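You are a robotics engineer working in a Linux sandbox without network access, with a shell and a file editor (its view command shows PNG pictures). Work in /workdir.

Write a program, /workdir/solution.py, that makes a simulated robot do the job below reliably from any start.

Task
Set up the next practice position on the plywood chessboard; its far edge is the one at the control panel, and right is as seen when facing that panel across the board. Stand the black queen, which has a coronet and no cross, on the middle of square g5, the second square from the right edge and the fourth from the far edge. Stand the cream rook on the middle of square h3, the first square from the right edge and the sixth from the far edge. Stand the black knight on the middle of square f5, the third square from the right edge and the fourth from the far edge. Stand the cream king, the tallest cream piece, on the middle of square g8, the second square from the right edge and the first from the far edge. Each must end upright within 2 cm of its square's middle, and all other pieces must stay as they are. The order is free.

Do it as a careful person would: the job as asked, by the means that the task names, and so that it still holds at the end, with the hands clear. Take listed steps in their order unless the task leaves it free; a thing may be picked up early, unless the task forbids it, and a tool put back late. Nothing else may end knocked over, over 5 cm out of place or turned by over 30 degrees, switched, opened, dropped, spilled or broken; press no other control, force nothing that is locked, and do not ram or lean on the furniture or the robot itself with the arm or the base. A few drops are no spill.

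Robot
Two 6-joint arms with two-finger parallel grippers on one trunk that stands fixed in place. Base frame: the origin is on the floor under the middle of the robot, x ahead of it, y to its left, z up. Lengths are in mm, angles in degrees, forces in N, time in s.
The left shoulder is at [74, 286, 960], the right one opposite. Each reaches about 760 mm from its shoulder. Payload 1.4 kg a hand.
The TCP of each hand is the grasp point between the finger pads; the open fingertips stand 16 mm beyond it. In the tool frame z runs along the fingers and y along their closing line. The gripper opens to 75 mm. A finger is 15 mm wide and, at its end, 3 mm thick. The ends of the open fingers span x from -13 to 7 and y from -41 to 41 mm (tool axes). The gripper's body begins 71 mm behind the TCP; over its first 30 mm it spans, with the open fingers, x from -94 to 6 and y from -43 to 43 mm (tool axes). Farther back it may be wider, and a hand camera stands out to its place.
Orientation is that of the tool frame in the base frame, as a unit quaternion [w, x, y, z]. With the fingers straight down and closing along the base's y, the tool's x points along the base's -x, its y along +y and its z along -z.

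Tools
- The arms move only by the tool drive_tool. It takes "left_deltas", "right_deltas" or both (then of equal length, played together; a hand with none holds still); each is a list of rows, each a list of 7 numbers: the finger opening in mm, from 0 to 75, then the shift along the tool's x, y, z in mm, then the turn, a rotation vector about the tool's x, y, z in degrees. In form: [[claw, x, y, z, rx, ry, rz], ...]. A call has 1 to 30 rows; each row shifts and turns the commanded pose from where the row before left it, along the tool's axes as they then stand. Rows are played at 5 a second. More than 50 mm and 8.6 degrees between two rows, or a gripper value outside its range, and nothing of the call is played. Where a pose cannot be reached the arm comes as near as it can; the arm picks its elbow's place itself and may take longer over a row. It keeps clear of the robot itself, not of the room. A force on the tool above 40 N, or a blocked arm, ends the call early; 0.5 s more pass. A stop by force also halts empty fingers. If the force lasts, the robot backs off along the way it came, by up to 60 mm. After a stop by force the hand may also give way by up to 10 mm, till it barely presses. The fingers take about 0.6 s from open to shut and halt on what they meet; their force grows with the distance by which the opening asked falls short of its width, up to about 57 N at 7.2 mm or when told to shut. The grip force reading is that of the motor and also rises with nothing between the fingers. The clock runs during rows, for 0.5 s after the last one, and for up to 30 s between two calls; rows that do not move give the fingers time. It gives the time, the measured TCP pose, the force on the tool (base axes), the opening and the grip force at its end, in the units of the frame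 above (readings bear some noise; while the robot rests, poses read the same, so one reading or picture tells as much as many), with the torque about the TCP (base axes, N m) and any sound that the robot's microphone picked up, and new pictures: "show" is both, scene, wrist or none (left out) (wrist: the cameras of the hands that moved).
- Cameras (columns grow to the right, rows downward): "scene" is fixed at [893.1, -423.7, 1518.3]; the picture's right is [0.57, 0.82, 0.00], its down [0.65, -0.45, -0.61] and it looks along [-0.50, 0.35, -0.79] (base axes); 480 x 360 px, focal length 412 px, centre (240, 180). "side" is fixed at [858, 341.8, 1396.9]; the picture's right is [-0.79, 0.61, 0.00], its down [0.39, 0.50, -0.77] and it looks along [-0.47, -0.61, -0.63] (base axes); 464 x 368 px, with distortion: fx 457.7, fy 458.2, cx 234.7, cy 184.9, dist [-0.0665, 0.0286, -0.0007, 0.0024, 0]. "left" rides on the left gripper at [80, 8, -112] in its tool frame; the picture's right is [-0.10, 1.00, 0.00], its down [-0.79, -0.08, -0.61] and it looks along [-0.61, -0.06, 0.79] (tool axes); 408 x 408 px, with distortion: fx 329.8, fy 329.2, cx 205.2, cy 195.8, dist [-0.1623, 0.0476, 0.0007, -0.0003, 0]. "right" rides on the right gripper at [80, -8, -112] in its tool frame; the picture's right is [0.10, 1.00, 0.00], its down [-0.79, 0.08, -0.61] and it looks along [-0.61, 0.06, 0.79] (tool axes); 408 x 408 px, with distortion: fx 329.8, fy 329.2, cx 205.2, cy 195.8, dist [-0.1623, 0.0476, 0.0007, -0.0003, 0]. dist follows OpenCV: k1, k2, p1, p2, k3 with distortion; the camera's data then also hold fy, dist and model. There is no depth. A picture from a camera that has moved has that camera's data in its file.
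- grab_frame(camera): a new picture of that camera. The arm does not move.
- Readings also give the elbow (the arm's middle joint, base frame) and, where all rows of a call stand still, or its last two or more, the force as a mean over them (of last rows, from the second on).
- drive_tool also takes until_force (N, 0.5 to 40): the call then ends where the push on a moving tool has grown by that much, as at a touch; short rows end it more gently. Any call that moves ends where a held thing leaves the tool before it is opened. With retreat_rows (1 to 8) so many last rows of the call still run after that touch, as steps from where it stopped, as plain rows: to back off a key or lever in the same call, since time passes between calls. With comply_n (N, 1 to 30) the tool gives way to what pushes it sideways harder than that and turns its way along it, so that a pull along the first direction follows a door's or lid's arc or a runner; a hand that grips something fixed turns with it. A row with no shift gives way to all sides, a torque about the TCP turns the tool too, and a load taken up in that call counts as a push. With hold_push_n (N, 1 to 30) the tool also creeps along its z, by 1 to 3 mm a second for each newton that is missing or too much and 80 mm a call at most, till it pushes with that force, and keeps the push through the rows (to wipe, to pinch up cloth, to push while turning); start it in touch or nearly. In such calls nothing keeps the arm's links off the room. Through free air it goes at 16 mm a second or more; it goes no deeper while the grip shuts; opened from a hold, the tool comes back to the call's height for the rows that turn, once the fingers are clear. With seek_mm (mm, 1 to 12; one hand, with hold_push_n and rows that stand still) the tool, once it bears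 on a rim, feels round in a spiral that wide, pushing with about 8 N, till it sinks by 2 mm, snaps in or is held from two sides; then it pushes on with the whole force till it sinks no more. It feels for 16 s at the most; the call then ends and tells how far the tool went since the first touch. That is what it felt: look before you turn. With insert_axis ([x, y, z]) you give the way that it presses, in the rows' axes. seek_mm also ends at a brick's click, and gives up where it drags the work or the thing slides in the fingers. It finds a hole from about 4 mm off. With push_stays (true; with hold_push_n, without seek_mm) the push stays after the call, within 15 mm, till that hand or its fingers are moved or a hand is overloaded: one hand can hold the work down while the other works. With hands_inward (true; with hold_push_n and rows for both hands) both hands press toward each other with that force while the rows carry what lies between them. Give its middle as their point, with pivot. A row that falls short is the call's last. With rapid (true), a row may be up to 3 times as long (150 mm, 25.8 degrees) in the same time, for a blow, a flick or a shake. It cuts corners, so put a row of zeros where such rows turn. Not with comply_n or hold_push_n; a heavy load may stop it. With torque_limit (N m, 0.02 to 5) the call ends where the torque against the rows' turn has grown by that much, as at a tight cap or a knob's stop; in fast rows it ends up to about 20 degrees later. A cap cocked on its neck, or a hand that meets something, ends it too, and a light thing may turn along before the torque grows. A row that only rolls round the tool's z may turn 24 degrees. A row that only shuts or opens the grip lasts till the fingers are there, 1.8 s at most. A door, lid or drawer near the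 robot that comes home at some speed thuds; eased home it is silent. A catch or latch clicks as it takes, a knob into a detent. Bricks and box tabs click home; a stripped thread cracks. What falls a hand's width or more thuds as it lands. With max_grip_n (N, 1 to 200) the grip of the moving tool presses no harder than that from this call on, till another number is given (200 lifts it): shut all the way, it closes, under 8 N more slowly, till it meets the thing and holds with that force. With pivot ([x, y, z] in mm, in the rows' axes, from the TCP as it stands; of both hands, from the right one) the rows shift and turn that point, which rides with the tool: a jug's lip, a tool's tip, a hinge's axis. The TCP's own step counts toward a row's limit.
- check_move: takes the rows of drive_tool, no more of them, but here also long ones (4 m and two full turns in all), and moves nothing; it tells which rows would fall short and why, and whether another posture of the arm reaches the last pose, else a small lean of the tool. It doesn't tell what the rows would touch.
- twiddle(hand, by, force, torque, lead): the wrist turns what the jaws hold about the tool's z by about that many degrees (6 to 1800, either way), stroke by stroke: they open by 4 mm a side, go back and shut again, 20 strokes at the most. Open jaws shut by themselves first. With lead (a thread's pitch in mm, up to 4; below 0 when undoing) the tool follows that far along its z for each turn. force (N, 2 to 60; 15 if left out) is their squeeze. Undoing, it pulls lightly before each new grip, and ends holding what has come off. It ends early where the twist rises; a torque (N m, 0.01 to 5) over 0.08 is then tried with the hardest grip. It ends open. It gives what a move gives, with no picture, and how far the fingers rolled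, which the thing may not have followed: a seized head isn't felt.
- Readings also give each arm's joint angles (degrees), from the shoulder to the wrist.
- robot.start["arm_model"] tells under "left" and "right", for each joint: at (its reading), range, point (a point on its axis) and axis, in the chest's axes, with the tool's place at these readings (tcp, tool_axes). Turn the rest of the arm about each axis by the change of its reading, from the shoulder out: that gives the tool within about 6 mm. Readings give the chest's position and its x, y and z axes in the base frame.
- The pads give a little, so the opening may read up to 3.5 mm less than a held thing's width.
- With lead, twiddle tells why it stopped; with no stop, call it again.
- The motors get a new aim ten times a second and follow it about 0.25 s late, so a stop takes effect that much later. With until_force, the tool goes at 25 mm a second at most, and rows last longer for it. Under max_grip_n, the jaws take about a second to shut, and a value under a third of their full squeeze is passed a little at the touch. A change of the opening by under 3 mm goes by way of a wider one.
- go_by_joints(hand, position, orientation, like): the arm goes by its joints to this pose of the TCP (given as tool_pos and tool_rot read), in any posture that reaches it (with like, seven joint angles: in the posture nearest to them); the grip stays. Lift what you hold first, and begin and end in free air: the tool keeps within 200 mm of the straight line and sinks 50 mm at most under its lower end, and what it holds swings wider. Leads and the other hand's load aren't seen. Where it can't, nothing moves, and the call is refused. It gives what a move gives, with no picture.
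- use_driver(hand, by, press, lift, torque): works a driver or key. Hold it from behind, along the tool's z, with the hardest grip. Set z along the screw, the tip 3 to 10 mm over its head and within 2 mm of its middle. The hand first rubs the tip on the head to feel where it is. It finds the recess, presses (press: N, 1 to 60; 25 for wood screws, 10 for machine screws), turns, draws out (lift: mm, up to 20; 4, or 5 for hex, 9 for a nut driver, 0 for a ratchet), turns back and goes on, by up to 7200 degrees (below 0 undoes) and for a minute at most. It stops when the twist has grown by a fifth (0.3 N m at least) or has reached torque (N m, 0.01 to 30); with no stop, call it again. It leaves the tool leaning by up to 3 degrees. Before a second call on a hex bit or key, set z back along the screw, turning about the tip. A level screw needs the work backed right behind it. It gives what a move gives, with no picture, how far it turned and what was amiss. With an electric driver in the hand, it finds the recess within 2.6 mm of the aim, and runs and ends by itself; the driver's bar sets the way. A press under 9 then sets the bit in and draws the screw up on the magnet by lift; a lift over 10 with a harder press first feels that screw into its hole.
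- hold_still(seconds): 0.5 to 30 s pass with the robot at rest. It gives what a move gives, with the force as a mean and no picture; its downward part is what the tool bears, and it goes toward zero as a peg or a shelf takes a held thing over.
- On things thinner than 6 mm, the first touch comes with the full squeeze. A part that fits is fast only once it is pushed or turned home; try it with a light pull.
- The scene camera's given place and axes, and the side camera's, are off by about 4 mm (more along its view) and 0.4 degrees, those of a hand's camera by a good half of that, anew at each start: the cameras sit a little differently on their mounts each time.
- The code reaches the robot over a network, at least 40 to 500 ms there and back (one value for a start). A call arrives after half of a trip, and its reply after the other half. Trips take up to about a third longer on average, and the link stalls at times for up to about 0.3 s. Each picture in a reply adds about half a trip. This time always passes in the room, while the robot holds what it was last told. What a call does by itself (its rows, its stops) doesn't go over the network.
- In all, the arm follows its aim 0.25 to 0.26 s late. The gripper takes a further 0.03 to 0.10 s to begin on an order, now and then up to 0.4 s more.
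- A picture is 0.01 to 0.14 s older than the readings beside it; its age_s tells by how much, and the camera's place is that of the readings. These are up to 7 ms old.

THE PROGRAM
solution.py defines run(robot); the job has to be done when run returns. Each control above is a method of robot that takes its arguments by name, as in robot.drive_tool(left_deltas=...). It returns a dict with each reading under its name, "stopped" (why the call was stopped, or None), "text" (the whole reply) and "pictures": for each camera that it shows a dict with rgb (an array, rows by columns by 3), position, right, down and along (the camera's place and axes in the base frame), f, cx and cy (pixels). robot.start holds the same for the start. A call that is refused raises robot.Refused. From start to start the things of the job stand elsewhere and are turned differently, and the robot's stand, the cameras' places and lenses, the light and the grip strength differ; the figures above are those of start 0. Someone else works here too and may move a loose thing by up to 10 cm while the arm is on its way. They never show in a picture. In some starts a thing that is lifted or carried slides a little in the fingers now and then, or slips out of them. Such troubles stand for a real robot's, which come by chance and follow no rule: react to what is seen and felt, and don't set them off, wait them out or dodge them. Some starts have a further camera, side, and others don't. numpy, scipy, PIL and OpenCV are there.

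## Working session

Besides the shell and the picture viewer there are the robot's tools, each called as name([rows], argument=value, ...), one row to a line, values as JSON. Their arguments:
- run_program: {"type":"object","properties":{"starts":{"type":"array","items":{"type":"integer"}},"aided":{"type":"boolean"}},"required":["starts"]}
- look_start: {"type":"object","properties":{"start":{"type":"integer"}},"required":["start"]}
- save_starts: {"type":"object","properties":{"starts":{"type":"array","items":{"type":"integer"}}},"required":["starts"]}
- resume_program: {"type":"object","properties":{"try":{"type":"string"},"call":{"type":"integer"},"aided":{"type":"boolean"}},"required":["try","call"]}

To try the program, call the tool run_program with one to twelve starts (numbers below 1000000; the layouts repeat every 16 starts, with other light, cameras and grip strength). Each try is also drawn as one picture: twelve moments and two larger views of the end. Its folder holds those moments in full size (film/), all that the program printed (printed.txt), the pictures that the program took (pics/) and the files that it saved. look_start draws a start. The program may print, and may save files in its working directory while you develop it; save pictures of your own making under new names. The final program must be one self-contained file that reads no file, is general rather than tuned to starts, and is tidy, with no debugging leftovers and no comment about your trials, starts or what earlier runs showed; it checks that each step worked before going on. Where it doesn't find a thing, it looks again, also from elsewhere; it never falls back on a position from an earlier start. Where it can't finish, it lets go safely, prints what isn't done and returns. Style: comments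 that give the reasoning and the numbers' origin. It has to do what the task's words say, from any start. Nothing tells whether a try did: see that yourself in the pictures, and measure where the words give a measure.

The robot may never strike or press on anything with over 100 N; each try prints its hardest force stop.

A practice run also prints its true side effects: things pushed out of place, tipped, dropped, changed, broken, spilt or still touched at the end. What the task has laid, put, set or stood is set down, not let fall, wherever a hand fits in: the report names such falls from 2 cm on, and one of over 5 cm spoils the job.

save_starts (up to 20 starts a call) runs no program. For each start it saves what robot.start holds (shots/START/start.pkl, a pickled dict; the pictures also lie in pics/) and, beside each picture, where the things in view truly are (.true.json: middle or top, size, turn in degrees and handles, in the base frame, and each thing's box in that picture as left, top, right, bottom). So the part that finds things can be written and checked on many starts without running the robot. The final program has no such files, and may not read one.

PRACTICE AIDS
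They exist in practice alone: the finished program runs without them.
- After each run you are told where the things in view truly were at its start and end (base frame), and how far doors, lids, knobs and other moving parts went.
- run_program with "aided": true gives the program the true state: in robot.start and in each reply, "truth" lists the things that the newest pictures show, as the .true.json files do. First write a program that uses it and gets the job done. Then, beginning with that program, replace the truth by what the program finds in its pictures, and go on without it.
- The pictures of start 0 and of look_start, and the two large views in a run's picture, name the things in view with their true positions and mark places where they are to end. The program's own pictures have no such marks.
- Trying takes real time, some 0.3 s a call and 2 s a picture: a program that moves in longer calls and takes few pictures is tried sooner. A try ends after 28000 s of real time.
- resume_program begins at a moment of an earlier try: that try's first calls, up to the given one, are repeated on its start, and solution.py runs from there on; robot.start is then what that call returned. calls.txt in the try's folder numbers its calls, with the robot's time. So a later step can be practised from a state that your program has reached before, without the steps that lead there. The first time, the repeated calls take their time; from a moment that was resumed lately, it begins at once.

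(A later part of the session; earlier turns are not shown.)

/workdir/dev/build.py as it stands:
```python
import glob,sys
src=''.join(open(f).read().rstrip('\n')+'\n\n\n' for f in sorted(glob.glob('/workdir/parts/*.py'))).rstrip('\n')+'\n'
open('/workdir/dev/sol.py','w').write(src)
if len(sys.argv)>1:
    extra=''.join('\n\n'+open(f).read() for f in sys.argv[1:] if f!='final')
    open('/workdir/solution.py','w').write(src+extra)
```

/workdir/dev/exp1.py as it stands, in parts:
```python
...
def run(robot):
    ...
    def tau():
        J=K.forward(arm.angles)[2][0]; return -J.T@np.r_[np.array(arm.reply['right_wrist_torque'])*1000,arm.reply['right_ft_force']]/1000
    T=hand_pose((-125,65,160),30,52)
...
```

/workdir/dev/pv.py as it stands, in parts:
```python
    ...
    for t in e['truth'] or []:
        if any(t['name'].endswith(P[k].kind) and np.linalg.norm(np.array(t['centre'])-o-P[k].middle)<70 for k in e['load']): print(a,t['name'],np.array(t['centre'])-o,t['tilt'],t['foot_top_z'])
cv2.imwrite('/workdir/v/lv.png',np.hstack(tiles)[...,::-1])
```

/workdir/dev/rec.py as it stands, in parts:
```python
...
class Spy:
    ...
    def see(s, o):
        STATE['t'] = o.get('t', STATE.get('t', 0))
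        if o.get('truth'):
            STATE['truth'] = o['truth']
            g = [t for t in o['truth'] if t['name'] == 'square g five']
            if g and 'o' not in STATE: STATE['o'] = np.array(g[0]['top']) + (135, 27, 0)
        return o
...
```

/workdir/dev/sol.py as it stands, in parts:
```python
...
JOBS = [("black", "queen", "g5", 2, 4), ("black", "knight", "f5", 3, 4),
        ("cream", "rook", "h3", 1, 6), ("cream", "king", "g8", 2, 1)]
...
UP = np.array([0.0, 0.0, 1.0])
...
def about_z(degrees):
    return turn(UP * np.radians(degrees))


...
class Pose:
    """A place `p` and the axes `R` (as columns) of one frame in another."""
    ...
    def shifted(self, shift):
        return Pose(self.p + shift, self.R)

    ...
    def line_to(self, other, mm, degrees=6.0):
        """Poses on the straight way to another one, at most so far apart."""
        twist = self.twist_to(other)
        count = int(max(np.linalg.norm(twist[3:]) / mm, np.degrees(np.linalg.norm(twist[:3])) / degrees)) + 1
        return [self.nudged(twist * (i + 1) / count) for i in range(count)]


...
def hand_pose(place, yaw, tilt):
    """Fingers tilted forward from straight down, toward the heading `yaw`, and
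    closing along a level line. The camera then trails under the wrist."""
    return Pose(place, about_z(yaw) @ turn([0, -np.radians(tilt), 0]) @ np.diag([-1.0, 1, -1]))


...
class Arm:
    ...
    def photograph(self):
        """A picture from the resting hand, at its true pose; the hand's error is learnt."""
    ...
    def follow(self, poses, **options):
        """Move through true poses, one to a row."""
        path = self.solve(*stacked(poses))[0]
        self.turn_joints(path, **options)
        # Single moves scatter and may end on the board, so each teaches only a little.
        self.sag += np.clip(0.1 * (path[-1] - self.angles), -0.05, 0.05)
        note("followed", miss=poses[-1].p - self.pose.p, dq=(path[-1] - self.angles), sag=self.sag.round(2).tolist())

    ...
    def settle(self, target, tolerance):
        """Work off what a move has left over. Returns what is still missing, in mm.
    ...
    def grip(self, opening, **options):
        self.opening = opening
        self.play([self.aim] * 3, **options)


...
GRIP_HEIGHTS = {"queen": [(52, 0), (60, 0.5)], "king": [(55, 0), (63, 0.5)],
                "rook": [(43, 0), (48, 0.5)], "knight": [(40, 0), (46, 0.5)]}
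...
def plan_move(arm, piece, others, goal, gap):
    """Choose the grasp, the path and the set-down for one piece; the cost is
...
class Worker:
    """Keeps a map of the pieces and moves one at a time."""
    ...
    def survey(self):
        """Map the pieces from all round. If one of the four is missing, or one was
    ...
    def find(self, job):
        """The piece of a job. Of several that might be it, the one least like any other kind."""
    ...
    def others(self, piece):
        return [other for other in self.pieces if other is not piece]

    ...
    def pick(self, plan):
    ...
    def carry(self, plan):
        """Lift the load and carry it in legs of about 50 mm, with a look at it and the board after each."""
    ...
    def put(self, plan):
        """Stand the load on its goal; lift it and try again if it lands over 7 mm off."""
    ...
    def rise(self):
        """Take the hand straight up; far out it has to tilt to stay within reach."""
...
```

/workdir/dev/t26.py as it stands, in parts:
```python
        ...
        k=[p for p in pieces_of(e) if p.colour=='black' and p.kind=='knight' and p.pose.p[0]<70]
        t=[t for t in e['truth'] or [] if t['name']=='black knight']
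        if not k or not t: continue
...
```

```bash
cd /workdir && export OMP_NUM_THREADS=1; for r in 28 44 12 32 10 2; do echo == $r; f=runs/023_start$r/trace.txt; awk '/PLAN black knight/{p=1;n=0} /PLAN (cream|black queen)/{p=0} / map /{p=0} p' $f | grep -v -e locate -e 'view #' | awk '/PLAN/{print; g=0; next} /play/{pl=$0; next} /gripped/{g=1; print pl; next} g&&(/confirm|held|arc|TROUBLE/){print $0, "w", gensub(/.* w ([^ ]*) .*/,"\\1",1,pl)}' 2>/dev/null | sed -e 's/ lag \[[^]]*\]//' -e 's/  */ /g' -e 's/black knight//' | cut -c1-150 | head -12; done
```

```text
== 28
 40.0 PLAN  [-131.2 98. 0. ] cost 13.4 tilt 48 h 40.0 yaw 70.0 -> 40.0 open 52.0 clear 20 20 n 29 lift 15
== 44
 40.0 PLAN  [-131.4 98.3 0. ] cost 13.3 tilt 48 h 40.0 yaw 70.0 -> 40.0 open 52.0 clear 20 20 n 29 lift 15
 113.0 PLAN  [-109. 146.2 0. ] cost 11.6 tilt 51 h 46.0 yaw 20.0 -> 30.0 open 36.0 clear 9 25 n 41 lift 15
 144.7 play -> [-116.7 143.1 45. ] el 63.2 w 16.1 gf 23.9 F [-5.5, -1.8, 1.8] 
 144.7 confirm  [-109. 146.2 0. ] shift [-1. 0.5 0. ] g 532 a 755 b 9 TRUE [-109. 147.] z0.0 tilt 0 yaw 26.0 w 16.1
 147.3 held  [-108.6 145.3 15. ] shift [-0.3 0.8 0. ] g 411 a 726 b 11 TRUE [-108. 147.] z15.0 tilt 0 yaw 26.0 w 16.1
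 150.2 held  [-134.3 128.7 13.3] shift [-0.8 0.7 0. ] g 522 a 594 b 22 TRUE [-135. 130.] z13.0 tilt 0 yaw 55.0 w 16.1
 153.2 held  [-143.6 90.7 15.2] shift [-0.8 0.5 -0. ] g 540 a 620 b 20 TRUE [-144. 92.] z15.0 tilt 0 yaw 63.0 w 16.1
 156.3 held  [-179.7 38.6 15.3] shift [-0.8 0.5 0. ] g 628 a 694 b 25 TRUE [-180. 40.] z15.0 tilt 0 yaw 65.0 w 16.1
 159.6 held  [-159.4 -12.8 13.7] shift [-0.9 0.6 0. ] g 317 a 720 b 15 TRUE [-160. -11.] z14.0 tilt 1 yaw 63.0 w 16.1
 162.3 held  [-124.1 -25.9 14.7] shift [-0.7 0.9 -0. ] g 670 a 755 b 34 TRUE [-124. -24.] z15.0 tilt 0 yaw 45.0 w 16.1
 165.3 held  [-82.6 -24.7 13.1] shift [-0.6 0.9 -0.3] g 494 a 755 b 16 TRUE [-82. -23.] z13.0 tilt 0 yaw 35.0 w 16.1
 168.8 held  [-78.2 -26.8 0.2] shift [-0.5 1. -0. ] g 489 a 767 b 23 TRUE [-78. -25.] z0.0 tilt 1 yaw 35.0 w 16.1
== 12
 41.1 PLAN  [-131.4 98.2 0. ] cost 13.4 tilt 48 h 40.0 yaw 70.0 -> 40.0 open 52.0 clear 20 20 n 29 lift 15
 82.1 play -> [-135.8 91.3 37.6] el 47.3 w 28.0 gf 24.1 F [0.4, 0.6, 0.8] 
 82.1 confirm  [-131.4 98.2 0. ] shift [-4.6 2.2 0. ] g 504 a 772 b 190 TRUE [-137. 100.] z0.0 tilt 3 yaw 116.0 w 28.0
 82.1 arc n=11 w 28.0
 90.5 confirm  [-135.9 100.1 0. ] shift [-2. 0. 0.] g 519 a 845 b 44 TRUE [-138. 101.] z0.0 tilt 0 yaw 76.0 w 52.0
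 98.8 play -> [-136.9 93.8 40.4] el 46.4 w 18.2 gf 23.5 F [4.8, 0.7, -0.4] 
 98.8 confirm  [-135.9 100.1 0. ] shift [0. 0. 0.] g 560 a 743 b 53 TRUE [-136. 101.] z0.0 tilt 0 yaw 75.0 w 18.2
 100.4 held  [-136. 100.6 11.1] shift [0. 0. 0.] g 510 a 695 b 0 TRUE [-136. 101.] z11.0 tilt 1 yaw 75.0 w 18.2
 104.0 held  [-177.4 55. 12.6] shift [-0.6 0.2 -0.9] g 536 a 727 b 14 TRUE [-177. 56.] z13.0 tilt 1 yaw 72.0 w 17.8
 107.1 held  [-178. 15.3 13.8] shift [ 0. 0. -0.9] g 560 a 746 b 13 TRUE [-178. 16.] z13.0 tilt 1 yaw 72.0 w 17.8
 110.3 held  [-156.9 -19.7 14.4] shift [ 0. 0. -0.9] g 266 a 775 b 15 TRUE [-157. -19.] z13.0 tilt 1 yaw 60.0 w 17.8
 113.3 held  [-131.4 -24.7 13.2] shift [ 0.4 -0.5 -1.4] g 608 a 812 b 33 TRUE [-131. -24.] z11.0 tilt 2 yaw 40.0 w 17.6
== 32
 129.2 PLAN  [-110.5 78. 0. ] cost 16.2 tilt 48 h 46.0 yaw 10.0 -> 0.0 open 51.0 clear 15 11 n 51 lift 15
 163.8 play -> [-114. 74.8 45.2] el 49.5 w 12.5 gf 18.9 F [-3.2, -1.5, 0.9] 
 163.8 confirm  [-110.5 78. 0. ] shift [-13. -3.4 0. ] g 678 a 929 b -25 TRUE [-122. 75.] z0.0 tilt 1 yaw -172.0 w 12.5
 165.3 held  [-115.8 78.8 8. ] shift [-0.4 1.1 -8.6] g 698 a 931 b 194 TRUE [-127. 75.] z8.0 tilt 2 yaw -172.0 w 12.5
 168.7 held  [-128.8 83.6 13.6] shift [ 1.5 -0.9 4. ] g 584 a 1070 b 119 TRUE [-133. 72.] z22.0 tilt 2 yaw -124.0 w 12.5
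 172.0 held  [-180. 46.9 13.7] shift [ 1. -0.5 4. ] g 622 a 1125 b 123 TRUE [-184. 36.] z22.0 tilt 2 yaw -122.0 w 12.5
 175.1 held  [-187.1 0.7 14.6] shift [ 1.2 -0.7 4. ] g 643 a 1158 b 131 TRUE [-191. -11.] z23.0 tilt 2 yaw -122.0 w 12.5
 178.2 held  [-186. -44. 14.9] shift [ 1.3 -0.7 4. ] g 606 a 1184 b 142 TRUE [-190. -55.] z23.0 tilt 2 yaw -122.0 w 12.5
 181.3 held  [-154. -76.4 14.2] shift [-0.2 0.2 0. ] g 604 a 1061 b 1 TRUE [-161. -86.] z19.0 tilt 2 yaw -132.0 w 12.5
 184.3 held  [-117.5 -75.6 15.2] shift [0. 0. 0.] g 567 a 1068 b 0 TRUE [-126. -84.] z19.0 tilt 2 yaw -142.0 w 12.5
 187.8 held  [-77.9 -53.5 12.6] shift [0. 0. 0.] g 763 a 1054 b 0 TRUE [-89. -59.] z17.0 tilt 2 yaw -162.0 w 12.5
 191.0 held  [-85. -23.2 11.1] shift [-0. 0.9 -0.3] g 134 a 343 b 12 TRUE [-97. -24.] z16.0 tilt 2 yaw 178.0 w 12.5
== 10
 39.1 PLAN  [-117.1 74.2 0. ] cost 12.2 tilt 42 h 40.0 yaw 50.0 -> 40.0 open 52.0 clear 19 19 n 30 lift 15
 79.6 play -> [-119.6 72.2 37. ] el 57.1 w 16.4 gf 24.9 F [-3.0, -0.6, 1.1] 
 79.6 confirm  [-117.1 74.2 0. ] shift [-5.9 -5. 0. ] g 467 a 755 b 97 TRUE [-123. 70.] z0.0 tilt 1 yaw 66.0 w 16.4
 82.4 held  [-121.9 71. 10. ] shift [-2.1 1.6 -8. ] g 404 a 747 b 192 TRUE [-128. 67.] z10.0 tilt 3 yaw 65.0 w 16.4
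 85.5 held  [-161.5 66. 10.5] shift [-1.5 0.8 -2.9] g 623 a 898 b 88 TRUE [-167. 56.] z14.0 tilt 5 yaw 61.0 w 13.3
 88.6 held  [-183.1 20.6 12.6] shift [-1.3 0.7 -3.1] g 663 a 913 b 91 TRUE [-189. 11.] z16.0 tilt 5 yaw 61.0 w 13.3
 91.5 held  [-160.2 -16.8 11.7] shift [-1. 0.5 -2.9] g 462 a 927 b 84 TRUE [-166. -26.] z15.0 tilt 5 yaw 61.0 w 13.3
 94.6 held  [-122.6 -23.5 13.1] shift [-1.1 0.9 -2.9] g 666 a 937 b 91 TRUE [-130. -32.] z16.0 tilt 5 yaw 51.0 w 13.3
 97.6 held  [-86.2 -26.6 13.9] shift [-0.7 0.8 -2.9] g 562 a 951 b 68 TRUE [-95. -34.] z17.0 tilt 5 yaw 41.0 w 13.3
 101.4 held  [-78.3 -23.8 -4.7] shift [-0.9 1.1 -4. ] g 662 a 963 b 102 TRUE [-89. -32.] z0.0 tilt 2 yaw 39.0 w 13.3
 101.4 held  [-78.3 -23.8 0. ] shift [-11. -9. 0.] g 539 a 837 b 22 TRUE [-89. -32.] z0.0 tilt 2 yaw 39.0 w 13.3
== 2
 41.4 PLAN  [-125.2 106.8 0. ] cost 14.1 tilt 42 h 40.0 yaw 30.0 -> 30.0 open 53.0 clear 19 16 n 34 lift 15
 79.5 play -> [-131.2 104.6 35.9] el 61.1 w 30.8 gf 23.8 F [-3.2, -1.3, 0.8] 
 79.5 confirm  [-125.2 106.8 0. ] shift [1.1 0.8 0. ] g 557 a 1070 b 35 TRUE [-126. 107.] z0.0 tilt 4 yaw 134.0 w 30.8
 79.5 arc n=9 w 30.8
 86.8 confirm  [-126.4 105.8 0. ] shift [-0.6 1.1 0. ] g 651 a 1253 b 66 TRUE [-130. 106.] z0.0 tilt 0 yaw 166.0 w 52.9
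 93.5 play -> [-129.9 105.2 44.1] el 60.1 w 14.8 gf 26.0 F [4.8, 2.8, 0.0] 
 93.5 confirm  [-126.4 105.8 0. ] shift [-5. -0.2 0. ] g 454 a 911 b 121 TRUE [-134. 103.] z0.0 tilt 3 yaw -152.0 w 14.8
 95.0 held  [-134.5 104.3 10.1] shift [ 0.4 -0.8 -3.4] g 542 a 876 b 64 TRUE [-138. 101.] z10.0 tilt 2 yaw -151.0 w 14.3
 98.3 held  [-159.6 76.5 13.6] shift [ 0.8 -0.5 -1.1] g 539 a 828 b 40 TRUE [-161. 72.] z14.0 tilt 2 yaw -121.0 w 14.3
 101.5 held  [-185.9 28.5 14.1] shift [ 0.9 -0.6 -1.1] g 577 a 851 b 44 TRUE [-187. 24.] z14.0 tilt 2 yaw -121.0 w 14.3
 104.6 held  [-164. -24.1 12.6] shift [ 0.9 -0.6 -1.7] g 438 a 873 b 56 TRUE [-165. -29.] z12.0 tilt 2 yaw -121.0 w 14.3
 107.8 held  [-125.1 -31.3 12.2] shift [ 0.8 -0.7 -2. ] g 645 a 887 b 54 TRUE [-127. -36.] z12.0 tilt 2 yaw -131.0 w 14.3
```

```bash
cd /workdir && export OMP_NUM_THREADS=1; for r in 28 44; do echo == $r; awk '$1>=60 && $1<=76' runs/023_start$r/trace.txt | grep -v locate | sed -e 's/ lag \[[^]]*\]//' -e 's/  */ /g' -e 's/ sag=.*//' | cut -c1-170 | tail -16; done; grep -A4 ' map ' runs/023_start28/trace.txt | grep knight | head -3 | cut -c1-160; python3 dev/lv.py 023_start28 16 17 18 19 20
```

```text
== 28
 67.7 confirm black knight [-131.2 98. 0. ] shift [-0.6 0. 0. ] g 1530 a 1799 b 17 TRUE [-133. 98.] z0.0 tilt 0 yaw 125.0
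 70.2 play -> [-141.7 78.1 76. ] el 48.6 w 52.1 gf 0.1 F [8.4, 1.3, 0.5] 
 70.2 followed miss=[ 2.1 -0. 5. ] dq=[ 0.1 0.1 -1.2 0.7 0.3 -0.1]
 70.2 view #16
 70.2 confirm black knight [-131.2 98. 0. ] shift [-0.6 0. 0. ] g 1285 a 1428 b 14 TRUE [-133. 98.] z0.0 tilt 0 yaw 125.0
 71.8 play -> [-139.3 85.7 58.6] el 49.0 w 52.1 gf 0.0 F [2.2, -1.1, -0.6] 
 71.8 followed miss=[ 2.2 -0.9 1.9] dq=[-0.1 0.1 -0.5 -0.2 -0.1 -0. ]
 71.8 view #17
 71.8 confirm black knight [-131.2 98. 0. ] shift [-0.6 0. 0. ] g 1018 a 1143 b 10 TRUE [-133. 98.] z0.0 tilt 0 yaw 125.0
 73.3 play -> [-134.6 92.3 36.1] el 46.8 w 52.1 gf 0.0 F [-9.3, -1.7, 0.3] 
 73.3 followed miss=[-0. -0.7 3.9] dq=[ 0. -1. 1.4 -0.9 0. 0. ]
 73.3 view #18
 73.3 confirm black knight [-131.2 98. 0. ] shift [-0.9 -1. 0. ] g 759 a 832 b -12 TRUE [-133. 98.] z0.0 tilt 0 yaw 125.0
 74.9 play -> [-134.3 90.5 37.6] el 46.7 w 52.1 gf 0.0 F [-3.7, -0.1, -1.5] 
 74.9 settled by=[-0.2 -0.1 -0.5 0.6 -0.2 -0.3] miss=[-0.3 1.1 2.4]
 74.9 at grasp miss=2.686901567567492
== 44
 67.3 view #14
 67.3 view #15
 67.3 confirm black knight [-131.4 98.3 0. ] shift [0. 0. 0.] g 1738 a 2145 b 0 TRUE [-133. 99.] z0.0 tilt 0 yaw 125.0
 69.9 play -> [-139.8 78.3 79.5] el 48.4 w 52.1 gf 0.0 F [8.1, 0.2, 2.0] 
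 69.9 followed miss=[0.1 0. 1.5] dq=[-0. -0.3 0.2 -0.1 -0. -0. ]
 69.9 view #16
 69.9 confirm black knight [-131.4 98.3 0. ] shift [-0.6 -0.3 0. ] g 1345 a 1475 b -3 TRUE [-133. 99.] z0.0 tilt 0 yaw 125.0
 71.5 play -> [-137.2 84.9 61. ] el 49.3 w 52.1 gf 0.0 F [0.2, -1.0, 2.1] 
 71.5 followed miss=[-0.1 0.3 -0.5] dq=[-0. -0.1 0.5 -0.4 -0.1 -0.1]
 71.5 view #17
 71.5 confirm black knight [-131.4 98.3 0. ] shift [-0.6 -0.6 0. ] g 1091 a 1202 b -7 TRUE [-133. 99.] z0.0 tilt 0 yaw 125.0
 73.1 play -> [-135.2 92. 39.4] el 50.0 w 52.1 gf 0.1 F [-2.5, -2.2, 2.0] 
 73.1 followed miss=[ 0.3 -0.1 0.6] dq=[ 0. 0.1 -0.2 0.1 0. -0.1]
 73.1 view #18
 73.1 confirm black knight [-131.4 98.3 0. ] shift [-0.6 -0.3 0. ] g 813 a 877 b 2 TRUE [-133. 99.] z0.0 tilt 0 yaw 125.0
 73.1 at grasp miss=0.8265712983200897
  40.0      black knight [-131.2   98.     0. ] 128 [6494.5 8188.3] margin 1407 TRUE [-133.   98.] z0.0 tilt 0 yaw 125.0
 114.5      black knight [-36.7 271.9 -10. ] 0 [ 853.1 1076.4] margin 60 TRUE [-45. 284.] z-12.0 tilt 92 yaw 37.0
 186.5      black knight [-36.7 271.9 -10. ] -8 [ 865.1 1084.1] margin 59 TRUE [-45. 284.] z-12.0 tilt 92 yaw 37.0
```

View /workdir/v/lv.png

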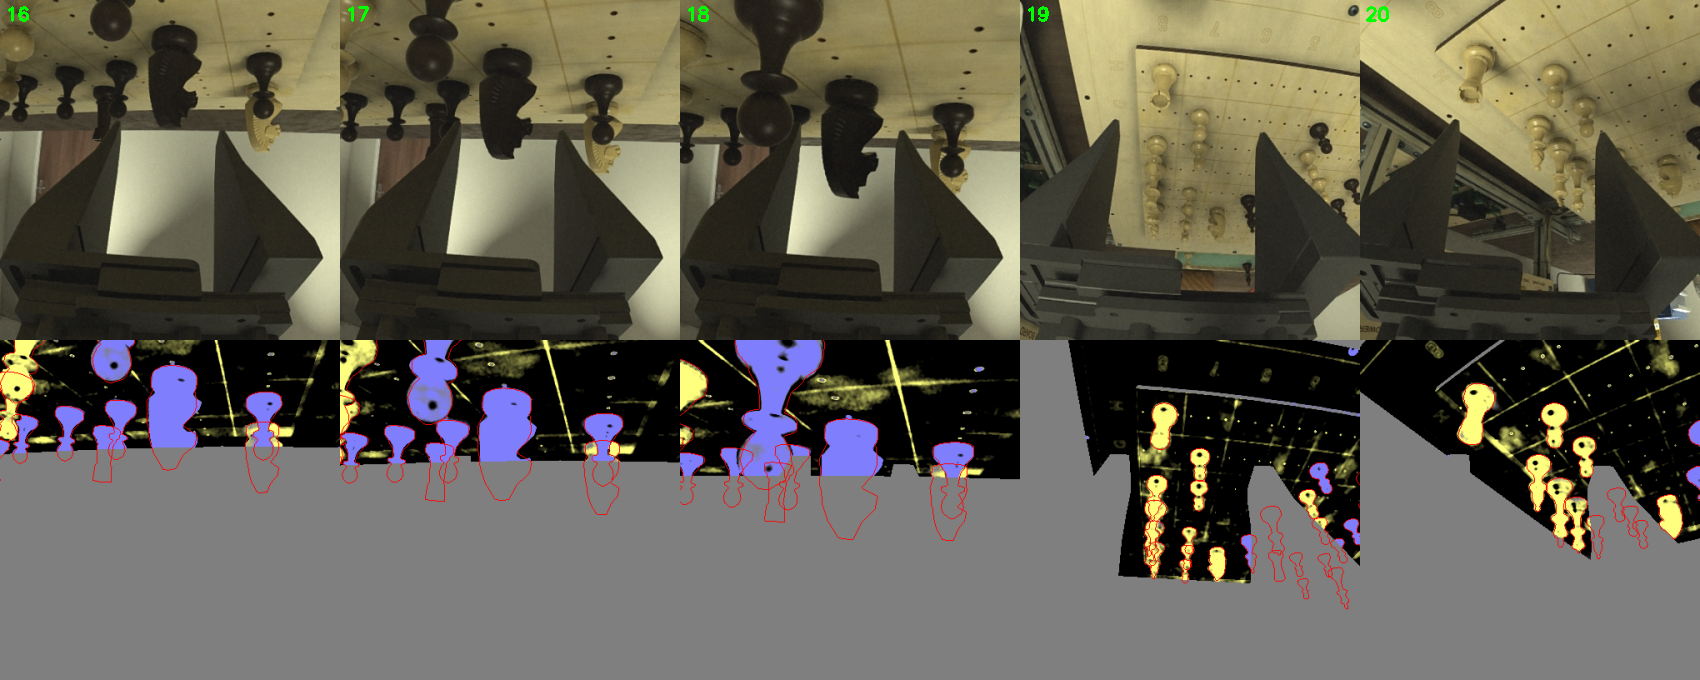

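```bash
cd /workdir; for r in 28 44; do echo == $r; grep -m1 -A5 'at grasp' runs/023_start$r/trace.txt | sed -e 's/ lag \[[^]]*\]//' -e 's/  */ /g' -e 's/ sag=.*//' | cut -c1-170; done; echo; for d in runs/02[1-3]*; do awk -v d=${d:5} '/PLAN black knight/{p=1} /PLAN (cream|black queen)/{p=0} p&&/at grasp/{n=1; s=d; next} n&&n<3&&/play/{for(i=1;i<=NF;i++) if($i=="w") s=s" w "$(i+1)" gf "$(i+3); n++; if(n==3){print s; n=0}}' $d/trace.txt; done
```

```text
== 28
 74.9 at grasp miss=2.686901567567492
 79.0 play -> [-131.9 91.6 44.6] el 45.8 w 11.2 gf 6.2 F [-0.9, 0.3, -0.2] 
 80.0 play -> [-131.9 91.6 44.8] el 45.8 w 0.0 gf 7.4 F [-1.2, -0.2, -0.6] stopped in row 3 (right hand): the held thing left the tool; the commanded pose is now the meas
 80.0 TROUBLE why=the move was cut short: stopped in row 3 (right hand): the held thing left the tool; the commanded pose is now the measured one
 81.6 play -> [-131.9 91.5 44.9] el 45.8 w 52.4 gf 0.1 F [-1.6, 0.3, 0.4] 
 84.2 play -> [-132.4 90.5 138.2] el 41.2 w 52.4 gf 0.1 F [1.9, 1.4, -2.4] 
== 44
 73.1 at grasp miss=0.8265712983200897
 77.0 play -> [-136.6 92.4 32.7] el 50.1 w 17.1 gf 5.3 F [-5.4, -1.5, -0.8] 
 78.6 play -> [-136.2 92.5 34.1] el 50.0 w 0.0 gf 39.8 F [-3.6, -0.9, -0.1] stopped in row 3 (right hand): the held thing left the tool; the commanded pose is now the mea
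 78.6 TROUBLE why=the move was cut short: stopped in row 3 (right hand): the held thing left the tool; the commanded pose is now the measured one
 80.2 play -> [-135. 92. 33.8] el 50.2 w 52.1 gf 0.0 F [1.6, 0.0, -0.8] 
 82.8 play -> [-135.2 92.1 130.1] el 36.5 w 52.1 gf 0.0 F [-10.0, -2.1, -3.5] 

021_start16 w 16.4 gf 8.4 w 15.6 gf 21.8
021_start20 w 20.5 gf 8.5 w 19.5 gf 20.7
021_start21 w 21.4 gf 10.0 w 21.2 gf 24.3
021_start25 w 18.5 gf 4.7 w 17.8 gf 22.8
021_start26 w 15.6 gf 9.3 w 15.4 gf 23.6
021_start27 w 20.0 gf 11.1 w 19.5 gf 21.1
021_start30 w 13.8 gf 9.3 w 13.5 gf 24.4
021_start40 w 14.9 gf 12.7 w 14.6 gf 26.5
022_start11 w 19.3 gf 7.9 w 18.9 gf 22.0
022_start21 w 20.5 gf 10.5 w 19.6 gf 24.6
022_start22 w 19.1 gf 10.5 w 19.1 gf 24.0
022_start22 w 18.3 gf 7.3 w 17.9 gf 21.8
022_start28 w 29.1 gf 10.4 w 28.6 gf 22.8
022_start28 w 31.4 gf 10.0 w 31.1 gf 23.9
022_start28 w 17.1 gf 11.2 w 16.5 gf 22.8
023_start10 w 17.1 gf 7.9 w 16.4 gf 24.9
023_start12 w 28.4 gf 11.1 w 28.0 gf 24.1
023_start2 w 31.9 gf 5.7 w 30.8 gf 23.8
023_start28 w 11.2 gf 6.2 w 0.0 gf 7.4
023_start32 w 12.9 gf 7.5 w 12.5 gf 18.9
023_start32 w 18.4 gf 6.0 w 17.9 gf 22.7
023_start44 w 17.1 gf 5.3 w 0.0 gf 39.8
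023_start44 w 16.4 gf 10.8 w 16.1 gf 23.9
```

```bash
cd /workdir && cat > dev/exp5.py <<'E'
import random
def note(*a, **k): pass
def wrap(a): return (a + 180) % 360 - 180
def run(robot):
    global GRIP_FORCE
    GRIP_FORCE = 8.0; GRIP_HEIGHTS["knight"] = [(53, 0)]
    S = {}
    class Spy:
        Refused = robot.Refused; start = robot.start
        def __getattr__(s, n):
            def f(**k):
                o = getattr(robot, n)(**k)
                if o.get('truth'): S['T'] = o['truth']
                return o
            return f
    o = np.array([t for t in robot.start['truth'] if t['name'] == 'square g five'][0]['top']) + (135, 27, 0)
    w = Worker(Spy()); w.survey(); arm = w.arm; home = np.array([-178., -40, 0])
    k = w.find(JOBS[1]); w.plan = plan_move(arm, k, w.others(k), home, 10)
    w.pick(w.plan); w.carry(w.plan); w.put(w.plan)
    def look():
        arm.photograph()
        t = min([t for t in S['T'] if t['name'] == 'black knight'], key=lambda t: np.linalg.norm(np.array(t['centre']) - o - home))
        p = np.array(t['centre']) - o - 2 * about_z(t['yaw'])[:, 0]; p[2] = t['foot_top_z'][0] - o[2]
        return p, t['yaw'], t['tilt']
    def state():
        p, hd, tilt = look(); f = np.cross(arm.pose.R[:, 1], UP); yaw = np.degrees(np.arctan2(f[1], f[0]))
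        return 'hd%5.0f fw%4.0f h%3.0f tl%2.0f w%5.1f' % (wrap(hd - yaw), (p - arm.pose.p) @ f, arm.pose.p[2] - p[2], tilt, arm.width)
    def go(p, yaw, h, back):
        target = hand_pose(np.r_[p[:2], h] - back * about_z(yaw)[:, 0], yaw, 44)
        arm.follow(arm.pose.line_to(target, 8)); return target
    out = open('table.txt', 'w'); random.seed(int(robot.start['right_ft_force'][0] * 1000))
    arm.opening = 54
    try:
        p, hd, _ = look(); go(p, 15, 100, 0)
        for n in range(36):
            p, hd, tilt = look()
            if tilt > 10 or np.linalg.norm((p - home)[:2]) > 45: print('lost', p, tilt); break
            axis = (hd - 15 + 90) % 180 - 90 + 15
            yaws = [y for y in np.arange(-25, 56, 5.) if n % 3 == 0 or abs(y - axis) > 20]
            yaw = random.choice(yaws) if n % 3 else float(np.clip(axis + random.uniform(-15, 15), -25, 55))
            h, back = random.choice([51, 56]), random.choice([0, 5])
            target = go(p, yaw, h, back); arm.photograph(); arm.settle(target, 2)
            a = state(); arm.grip(0, max_grip_n=3); b = state()
            arm.grip(0, max_grip_n=10); w10 = arm.width
            if arm.width < 20: arm.grip(0, max_grip_n=25)
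            print(a[:-7], '|', b, '| %.1f |' % w10, state(), file=out, flush=True)
            # carry it home, turned to a new heading
            p, hd, tilt = look(); f = np.cross(arm.pose.R[:, 1], UP); now = np.degrees(np.arctan2(f[1], f[0]))
            if arm.width > 5:
                by = random.choice([-25, -10, 40, 55]) - now
                if abs(((hd + by - 15 + 90) % 180 - 90)) > 50: by = 15 - now
                end = Pose(home + 3 * UP, about_z(by)) @ arm.pose.shifted(-np.r_[p[:2], 0])
                arm.follow(arm.pose.line_to(arm.pose.shifted(4 * UP), 3) + arm.pose.shifted(4 * UP).line_to(end, 6) + end.line_to(end.shifted(-4 * UP), 3))
            arm.grip(54)
    except Trouble as e:
        print('trouble', e, 'width', arm.width); print(a, '|', b, '| LOST', arm.width, state(), file=out, flush=True)
    arm.grip(54); w.rise()
E
python3 dev/build.py dev/exp5.py
```

```text
(no output)
```

run_program(starts=[27,25,21,20], aided=true)

```text
start 27: the program ran to its end; ended at 226 s after 185 calls; force stops 0; side effects: none; picture: runs/024_start27/film.png
truly, at the start (base frame, mm): black queen middle [728.0, -176.0, 829.0], turned 136.0 degrees; square g five top [615.0, -177.0, 791.0], turned 180.0 degrees; white rook middle [587.0, -352.0, 818.0], turned -102.0 degrees; square h three top [561.0, -69.0, 791.0], turned 180.0 degrees; black knight middle [623.0, -65.0, 820.0], turned -179.0 degrees; square f five top [669.0, -177.0, 791.0], turned 180.0 degrees; white king middle [721.0, -343.0, 834.0], turned -172.0 degrees; square g eight top [615.0, -339.0, 791.0], turned 180.0 degrees; ring pull middle [425.0, -348.0, 869.0], turned to -0.0 degrees (shut 0.0, open 80.0); open soda can middle [422.0, -340.0, 810.0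], turned -156.0 degrees; white pawn middle [616.0, -288.0, 813.0], turned -50.0 degrees; scrap of masking tape middle [506.0, -495.0, 797.0], turned 180.0 degrees; board power switch middle [612.0, -480.0, 972.0], turned to 11.0 degrees (shut -11.0, open 11.0); black pawn middle [618.0, -128.0, 813.0], turned 180.0 degrees; black pawn middle [563.0, -15.0, 813.0], turned -130.0 degrees; white knight middle [561.0, 41.0, 820.0], turned 142.0 degrees
truly, at the end (base frame, mm): black queen middle [728.0, -176.0, 829.0], turned 136.0 degrees; square g five top [615.0, -177.0, 791.0], turned 180.0 degrees; white rook middle [587.0, -352.0, 818.0], turned -102.0 degrees; square h three top [561.0, -69.0, 791.0], turned 180.0 degrees; black knight middle [566.0, -196.0, 820.0], turned 175.0 degrees; square f five top [669.0, -177.0, 791.0], turned 180.0 degrees; white king middle [721.0, -343.0, 834.0], turned -172.0 degrees; square g eight top [615.0, -339.0, 791.0], turned 180.0 degrees; black pawn middle [618.0, -128.0, 813.0], turned 180.0 degrees; white pawn middle [616.0, -288.0, 813.0], turned -50.0 degrees; white pawn middle [667.0, -124.0, 813.0], turned 20.0 degrees; white pawn middle [670.0, -283.0, 813.0], turned -170.0 degrees; black pawn middle [563.0, -15.0, 813.0], turned -130.0 degrees; white bishop middle [669.0, -341.0, 824.0], turned 70.0 degrees; white pawn middle [727.0, -76.0, 813.0], turned -110.0 degrees; ring pull middle [425.0, -348.0, 869.0], turned to -0.0 degrees (shut 0.0, open 80.0)
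truly, parts that move: ring pull turns from 0 (shut) to 80 (open) degrees: -0 at the start, -0 to -0 on the way, -0 at the end; board power switch turns from -11 (shut) to 11 (open) degrees: 11 at the start, 11 to 11 on the way, 11 at the end; mode dial turns from 0 (shut) to 110 (open) degrees: 0 at the start, 0 to 0 on the way, 0 at the end; piece button slides from 0 (shut) to 3 (open) mm: -0 at the start, -0 to -0 on the way, -0 at the end
trouble the move was cut short: stopped in row 3 (right hand): the held thing left the tool; the commanded pose is now the measured one width 6.0

start 25: the program ran to its end; ended at 382 s after 257 calls; force stops 0; side effects: none; picture: runs/024_start25/film.png
truly, at the start (base frame, mm): black queen middle [724.0, -119.0, 829.0], turned -103.0 degrees; square g five top [615.0, -127.0, 791.0], turned 180.0 degrees; white rook middle [591.0, -302.0, 818.0], turned 71.0 degrees; square h three top [561.0, -19.0, 791.0], turned 180.0 degrees; black knight middle [614.0, -3.0, 820.0], turned -2.0 degrees; square f five top [669.0, -127.0, 791.0], turned 180.0 degrees; white king middle [721.0, -293.0, 834.0], turned -172.0 degrees; square g eight top [615.0, -289.0, 791.0], turned 180.0 degrees; ring pull middle [425.0, -298.0, 869.0], turned to -0.0 degrees (shut 0.0, open 80.0); open soda can middle [422.0, -290.0, 810.0], turned -156.0 degrees; scrap of masking tape middle [506.0, -445.0, 797.0], turned 180.0 degrees; white knight middle [561.0, 91.0, 820.0], turned 142.0 degrees; board power switch middle [612.0, -430.0, 972.0], turned to 11.0 degrees (shut -11.0, open 11.0); black pawn middle [563.0, 35.0, 813.0], turned -130.0 degrees; white pawn middle [616.0, -238.0, 813.0], turned -50.0 degrees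; black pawn middle [618.0, -78.0, 813.0], turned 180.0 degrees
truly, at the end (base frame, mm): black queen middle [724.0, -119.0, 829.0], turned -103.0 degrees; square g five top [615.0, -127.0, 791.0], turned 180.0 degrees; white rook middle [591.0, -302.0, 818.0], turned 71.0 degrees; square h three top [561.0, -19.0, 791.0], turned 180.0 degrees; black knight middle [564.0, -148.0, 820.0], turned 22.0 degrees; square f five top [669.0, -127.0, 791.0], turned 180.0 degrees; white king middle [721.0, -293.0, 834.0], turned -172.0 degrees; square g eight top [615.0, -289.0, 791.0], turned 180.0 degrees; black pawn middle [618.0, -78.0, 813.0], turned 180.0 degrees; white pawn middle [616.0, -238.0, 813.0], turned -50.0 degrees; white pawn middle [667.0, -74.0, 813.0], turned 20.0 degrees; white pawn middle [670.0, -233.0, 813.0], turned -170.0 degrees; white bishop middle [669.0, -291.0, 824.0], turned 70.0 degrees; black pawn middle [563.0, 35.0, 813.0], turned -130.0 degrees; ring pull middle [425.0, -298.0, 869.0], turned to -0.0 degrees (shut 0.0, open 80.0); white pawn middle [727.0, -26.0, 813.0], turned -110.0 degrees
truly, parts that move: ring pull turns from 0 (shut) to 80 (open) degrees: -0 at the start, -0 to -0 on the way, -0 at the end; board power switch turns from -11 (shut) to 11 (open) degrees: 11 at the start, 11 to 11 on the way, 11 at the end; mode dial turns from 0 (shut) to 110 (open) degrees: 0 at the start, 0 to 0 on the way, 0 at the end; piece button slides from 0 (shut) to 3 (open) mm: -0 at the start, -0 to -0 on the way, -0 at the end
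trouble the move was cut short: stopped in row 3 (right hand): the held thing left the tool; the commanded pose is now the measured one width 13.6

start 21: the program ran to its end; ended at 626 s after 363 calls; force stops 0; side effects: black knight g3 tipped; picture: runs/024_start21/film.png
truly, at the start (base frame, mm): black queen middle [732.0, -159.0, 829.0], turned 129.0 degrees; square g five top [615.0, -127.0, 791.0], turned 180.0 degrees; white rook middle [567.0, -300.0, 818.0], turned 178.0 degrees; square h three top [561.0, -19.0, 791.0], turned 180.0 degrees; black knight middle [617.0, -6.0, 820.0], turned -101.0 degrees; square f five top [669.0, -127.0, 791.0], turned 180.0 degrees; white king middle [720.0, -260.0, 834.0], turned 86.0 degrees; square g eight top [615.0, -289.0, 791.0], turned 180.0 degrees; ring pull middle [425.0, -298.0, 869.0], turned to -0.0 degrees (shut 0.0, open 80.0); open soda can middle [422.0, -290.0, 810.0], turned -156.0 degrees; white knight middle [561.0, 91.0, 820.0], turned 142.0 degrees; black pawn middle [563.0, 35.0, 813.0], turned -130.0 degrees; white pawn middle [616.0, -238.0, 813.0], turned -50.0 degrees; scrap of masking tape middle [506.0, -445.0, 797.0], turned 180.0 degrees; board power switch middle [612.0, -430.0, 972.0], turned to 11.0 degrees (shut -11.0, open 11.0); black pawn middle [618.0, -78.0, 813.0], turned 180.0 degrees
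truly, at the end (base frame, mm): black queen middle [732.0, -159.0, 829.0], turned 129.0 degrees; square g five top [615.0, -127.0, 791.0], turned 180.0 degrees; white rook middle [567.0, -300.0, 818.0], turned 178.0 degrees; square h three top [561.0, -19.0, 791.0], turned 180.0 degrees; black knight middle [477.0, -227.0, 792.0], turned -156.0 degrees; square f five top [669.0, -127.0, 791.0], turned 180.0 degrees; white king middle [720.0, -260.0, 834.0], turned 86.0 degrees; square g eight top [615.0, -289.0, 791.0], turned 180.0 degrees; black pawn middle [618.0, -78.0, 813.0], turned 180.0 degrees; white pawn middle [616.0, -238.0, 813.0], turned -50.0 degrees; white pawn middle [667.0, -74.0, 813.0], turned 20.0 degrees; white pawn middle [670.0, -233.0, 813.0], turned -170.0 degrees; black pawn middle [563.0, 35.0, 813.0], turned -130.0 degrees; white bishop middle [669.0, -291.0, 824.0], turned 70.0 degrees; white pawn middle [727.0, -26.0, 813.0], turned -110.0 degrees; black pawn middle [672.0, 32.0, 813.0], turned -90.0 degrees
truly, parts that move: ring pull turns from 0 (shut) to 80 (open) degrees: -0 at the start, -0 to -0 on the way, -0 at the end; board power switch turns from -11 (shut) to 11 (open) degrees: 11 at the start, 11 to 11 on the way, 11 at the end; mode dial turns from 0 (shut) to 110 (open) degrees: 0 at the start, 0 to 0 on the way, 0 at the end; piece button slides from 0 (shut) to 3 (open) mm: -0 at the start, -0 to -0 on the way, -0 at the end
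lost [-271.17290908 -126.18652671  -20.        ] 98

start 20: the program ran to its end; ended at 473 s after 330 calls; force stops 0; side effects: none; picture: runs/024_start20/film.png
truly, at the start (base frame, mm): black queen middle [695.0, -207.0, 829.0], turned -5.0 degrees; square g five top [615.0, -177.0, 791.0], turned 180.0 degrees; white rook middle [569.0, -351.0, 818.0], turned 138.0 degrees; square h three top [561.0, -69.0, 791.0], turned 180.0 degrees; black knight middle [622.0, -35.0, 820.0], turned 73.0 degrees; square f five top [669.0, -177.0, 791.0], turned 180.0 degrees; white king middle [721.0, -343.0, 834.0], turned -172.0 degrees; square g eight top [615.0, -339.0, 791.0], turned 180.0 degrees; ring pull middle [425.0, -348.0, 869.0], turned to -0.0 degrees (shut 0.0, open 80.0); open soda can middle [422.0, -340.0, 810.0], turned -156.0 degrees; white knight middle [561.0, 41.0, 820.0], turned 142.0 degrees; black pawn middle [563.0, -15.0, 813.0], turned -130.0 degrees; white pawn middle [616.0, -288.0, 813.0], turned -50.0 degrees; scrap of masking tape middle [506.0, -495.0, 797.0], turned 180.0 degrees; board power switch middle [612.0, -480.0, 972.0], turned to 11.0 degrees (shut -11.0, open 11.0); black pawn middle [618.0, -128.0, 813.0], turned 180.0 degrees
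truly, at the end (base frame, mm): black queen middle [695.0, -207.0, 829.0], turned -5.0 degrees; square g five top [615.0, -177.0, 791.0], turned 180.0 degrees; white rook middle [569.0, -351.0, 818.0], turned 138.0 degrees; square h three top [561.0, -69.0, 791.0], turned 180.0 degrees; black knight middle [562.0, -200.0, 820.0], turned 53.0 degrees; square f five top [669.0, -177.0, 791.0], turned 180.0 degrees; white king middle [721.0, -343.0, 834.0], turned -172.0 degrees; square g eight top [615.0, -339.0, 791.0], turned 180.0 degrees; black pawn middle [618.0, -128.0, 813.0], turned 180.0 degrees; white pawn middle [616.0, -288.0, 813.0], turned -50.0 degrees; white pawn middle [667.0, -124.0, 813.0], turned 20.0 degrees; white pawn middle [670.0, -283.0, 813.0], turned -170.0 degrees; white bishop middle [669.0, -341.0, 824.0], turned 70.0 degrees; black pawn middle [563.0, -15.0, 813.0], turned -130.0 degrees; ring pull middle [425.0, -348.0, 869.0], turned to -0.0 degrees (shut 0.0, open 80.0); white pawn middle [727.0, -76.0, 813.0], turned -110.0 degrees
truly, parts that move: ring pull turns from 0 (shut) to 80 (open) degrees: -0 at the start, -0 to -0 on the way, -0 at the end; board power switch turns from -11 (shut) to 11 (open) degrees: 11 at the start, 11 to 11 on the way, 11 at the end; mode dial turns from 0 (shut) to 110 (open) degrees: 0 at the start, 0 to 0 on the way, 0 at the end; scan button slides from 0 (shut) to 3 (open) mm: -0 at the start, -0 to -0 on the way, -0 at the end
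trouble the move was cut short: stopped in row 8 (right hand): the held thing left the tool; the commanded pose is now the measured one width 18.9
```

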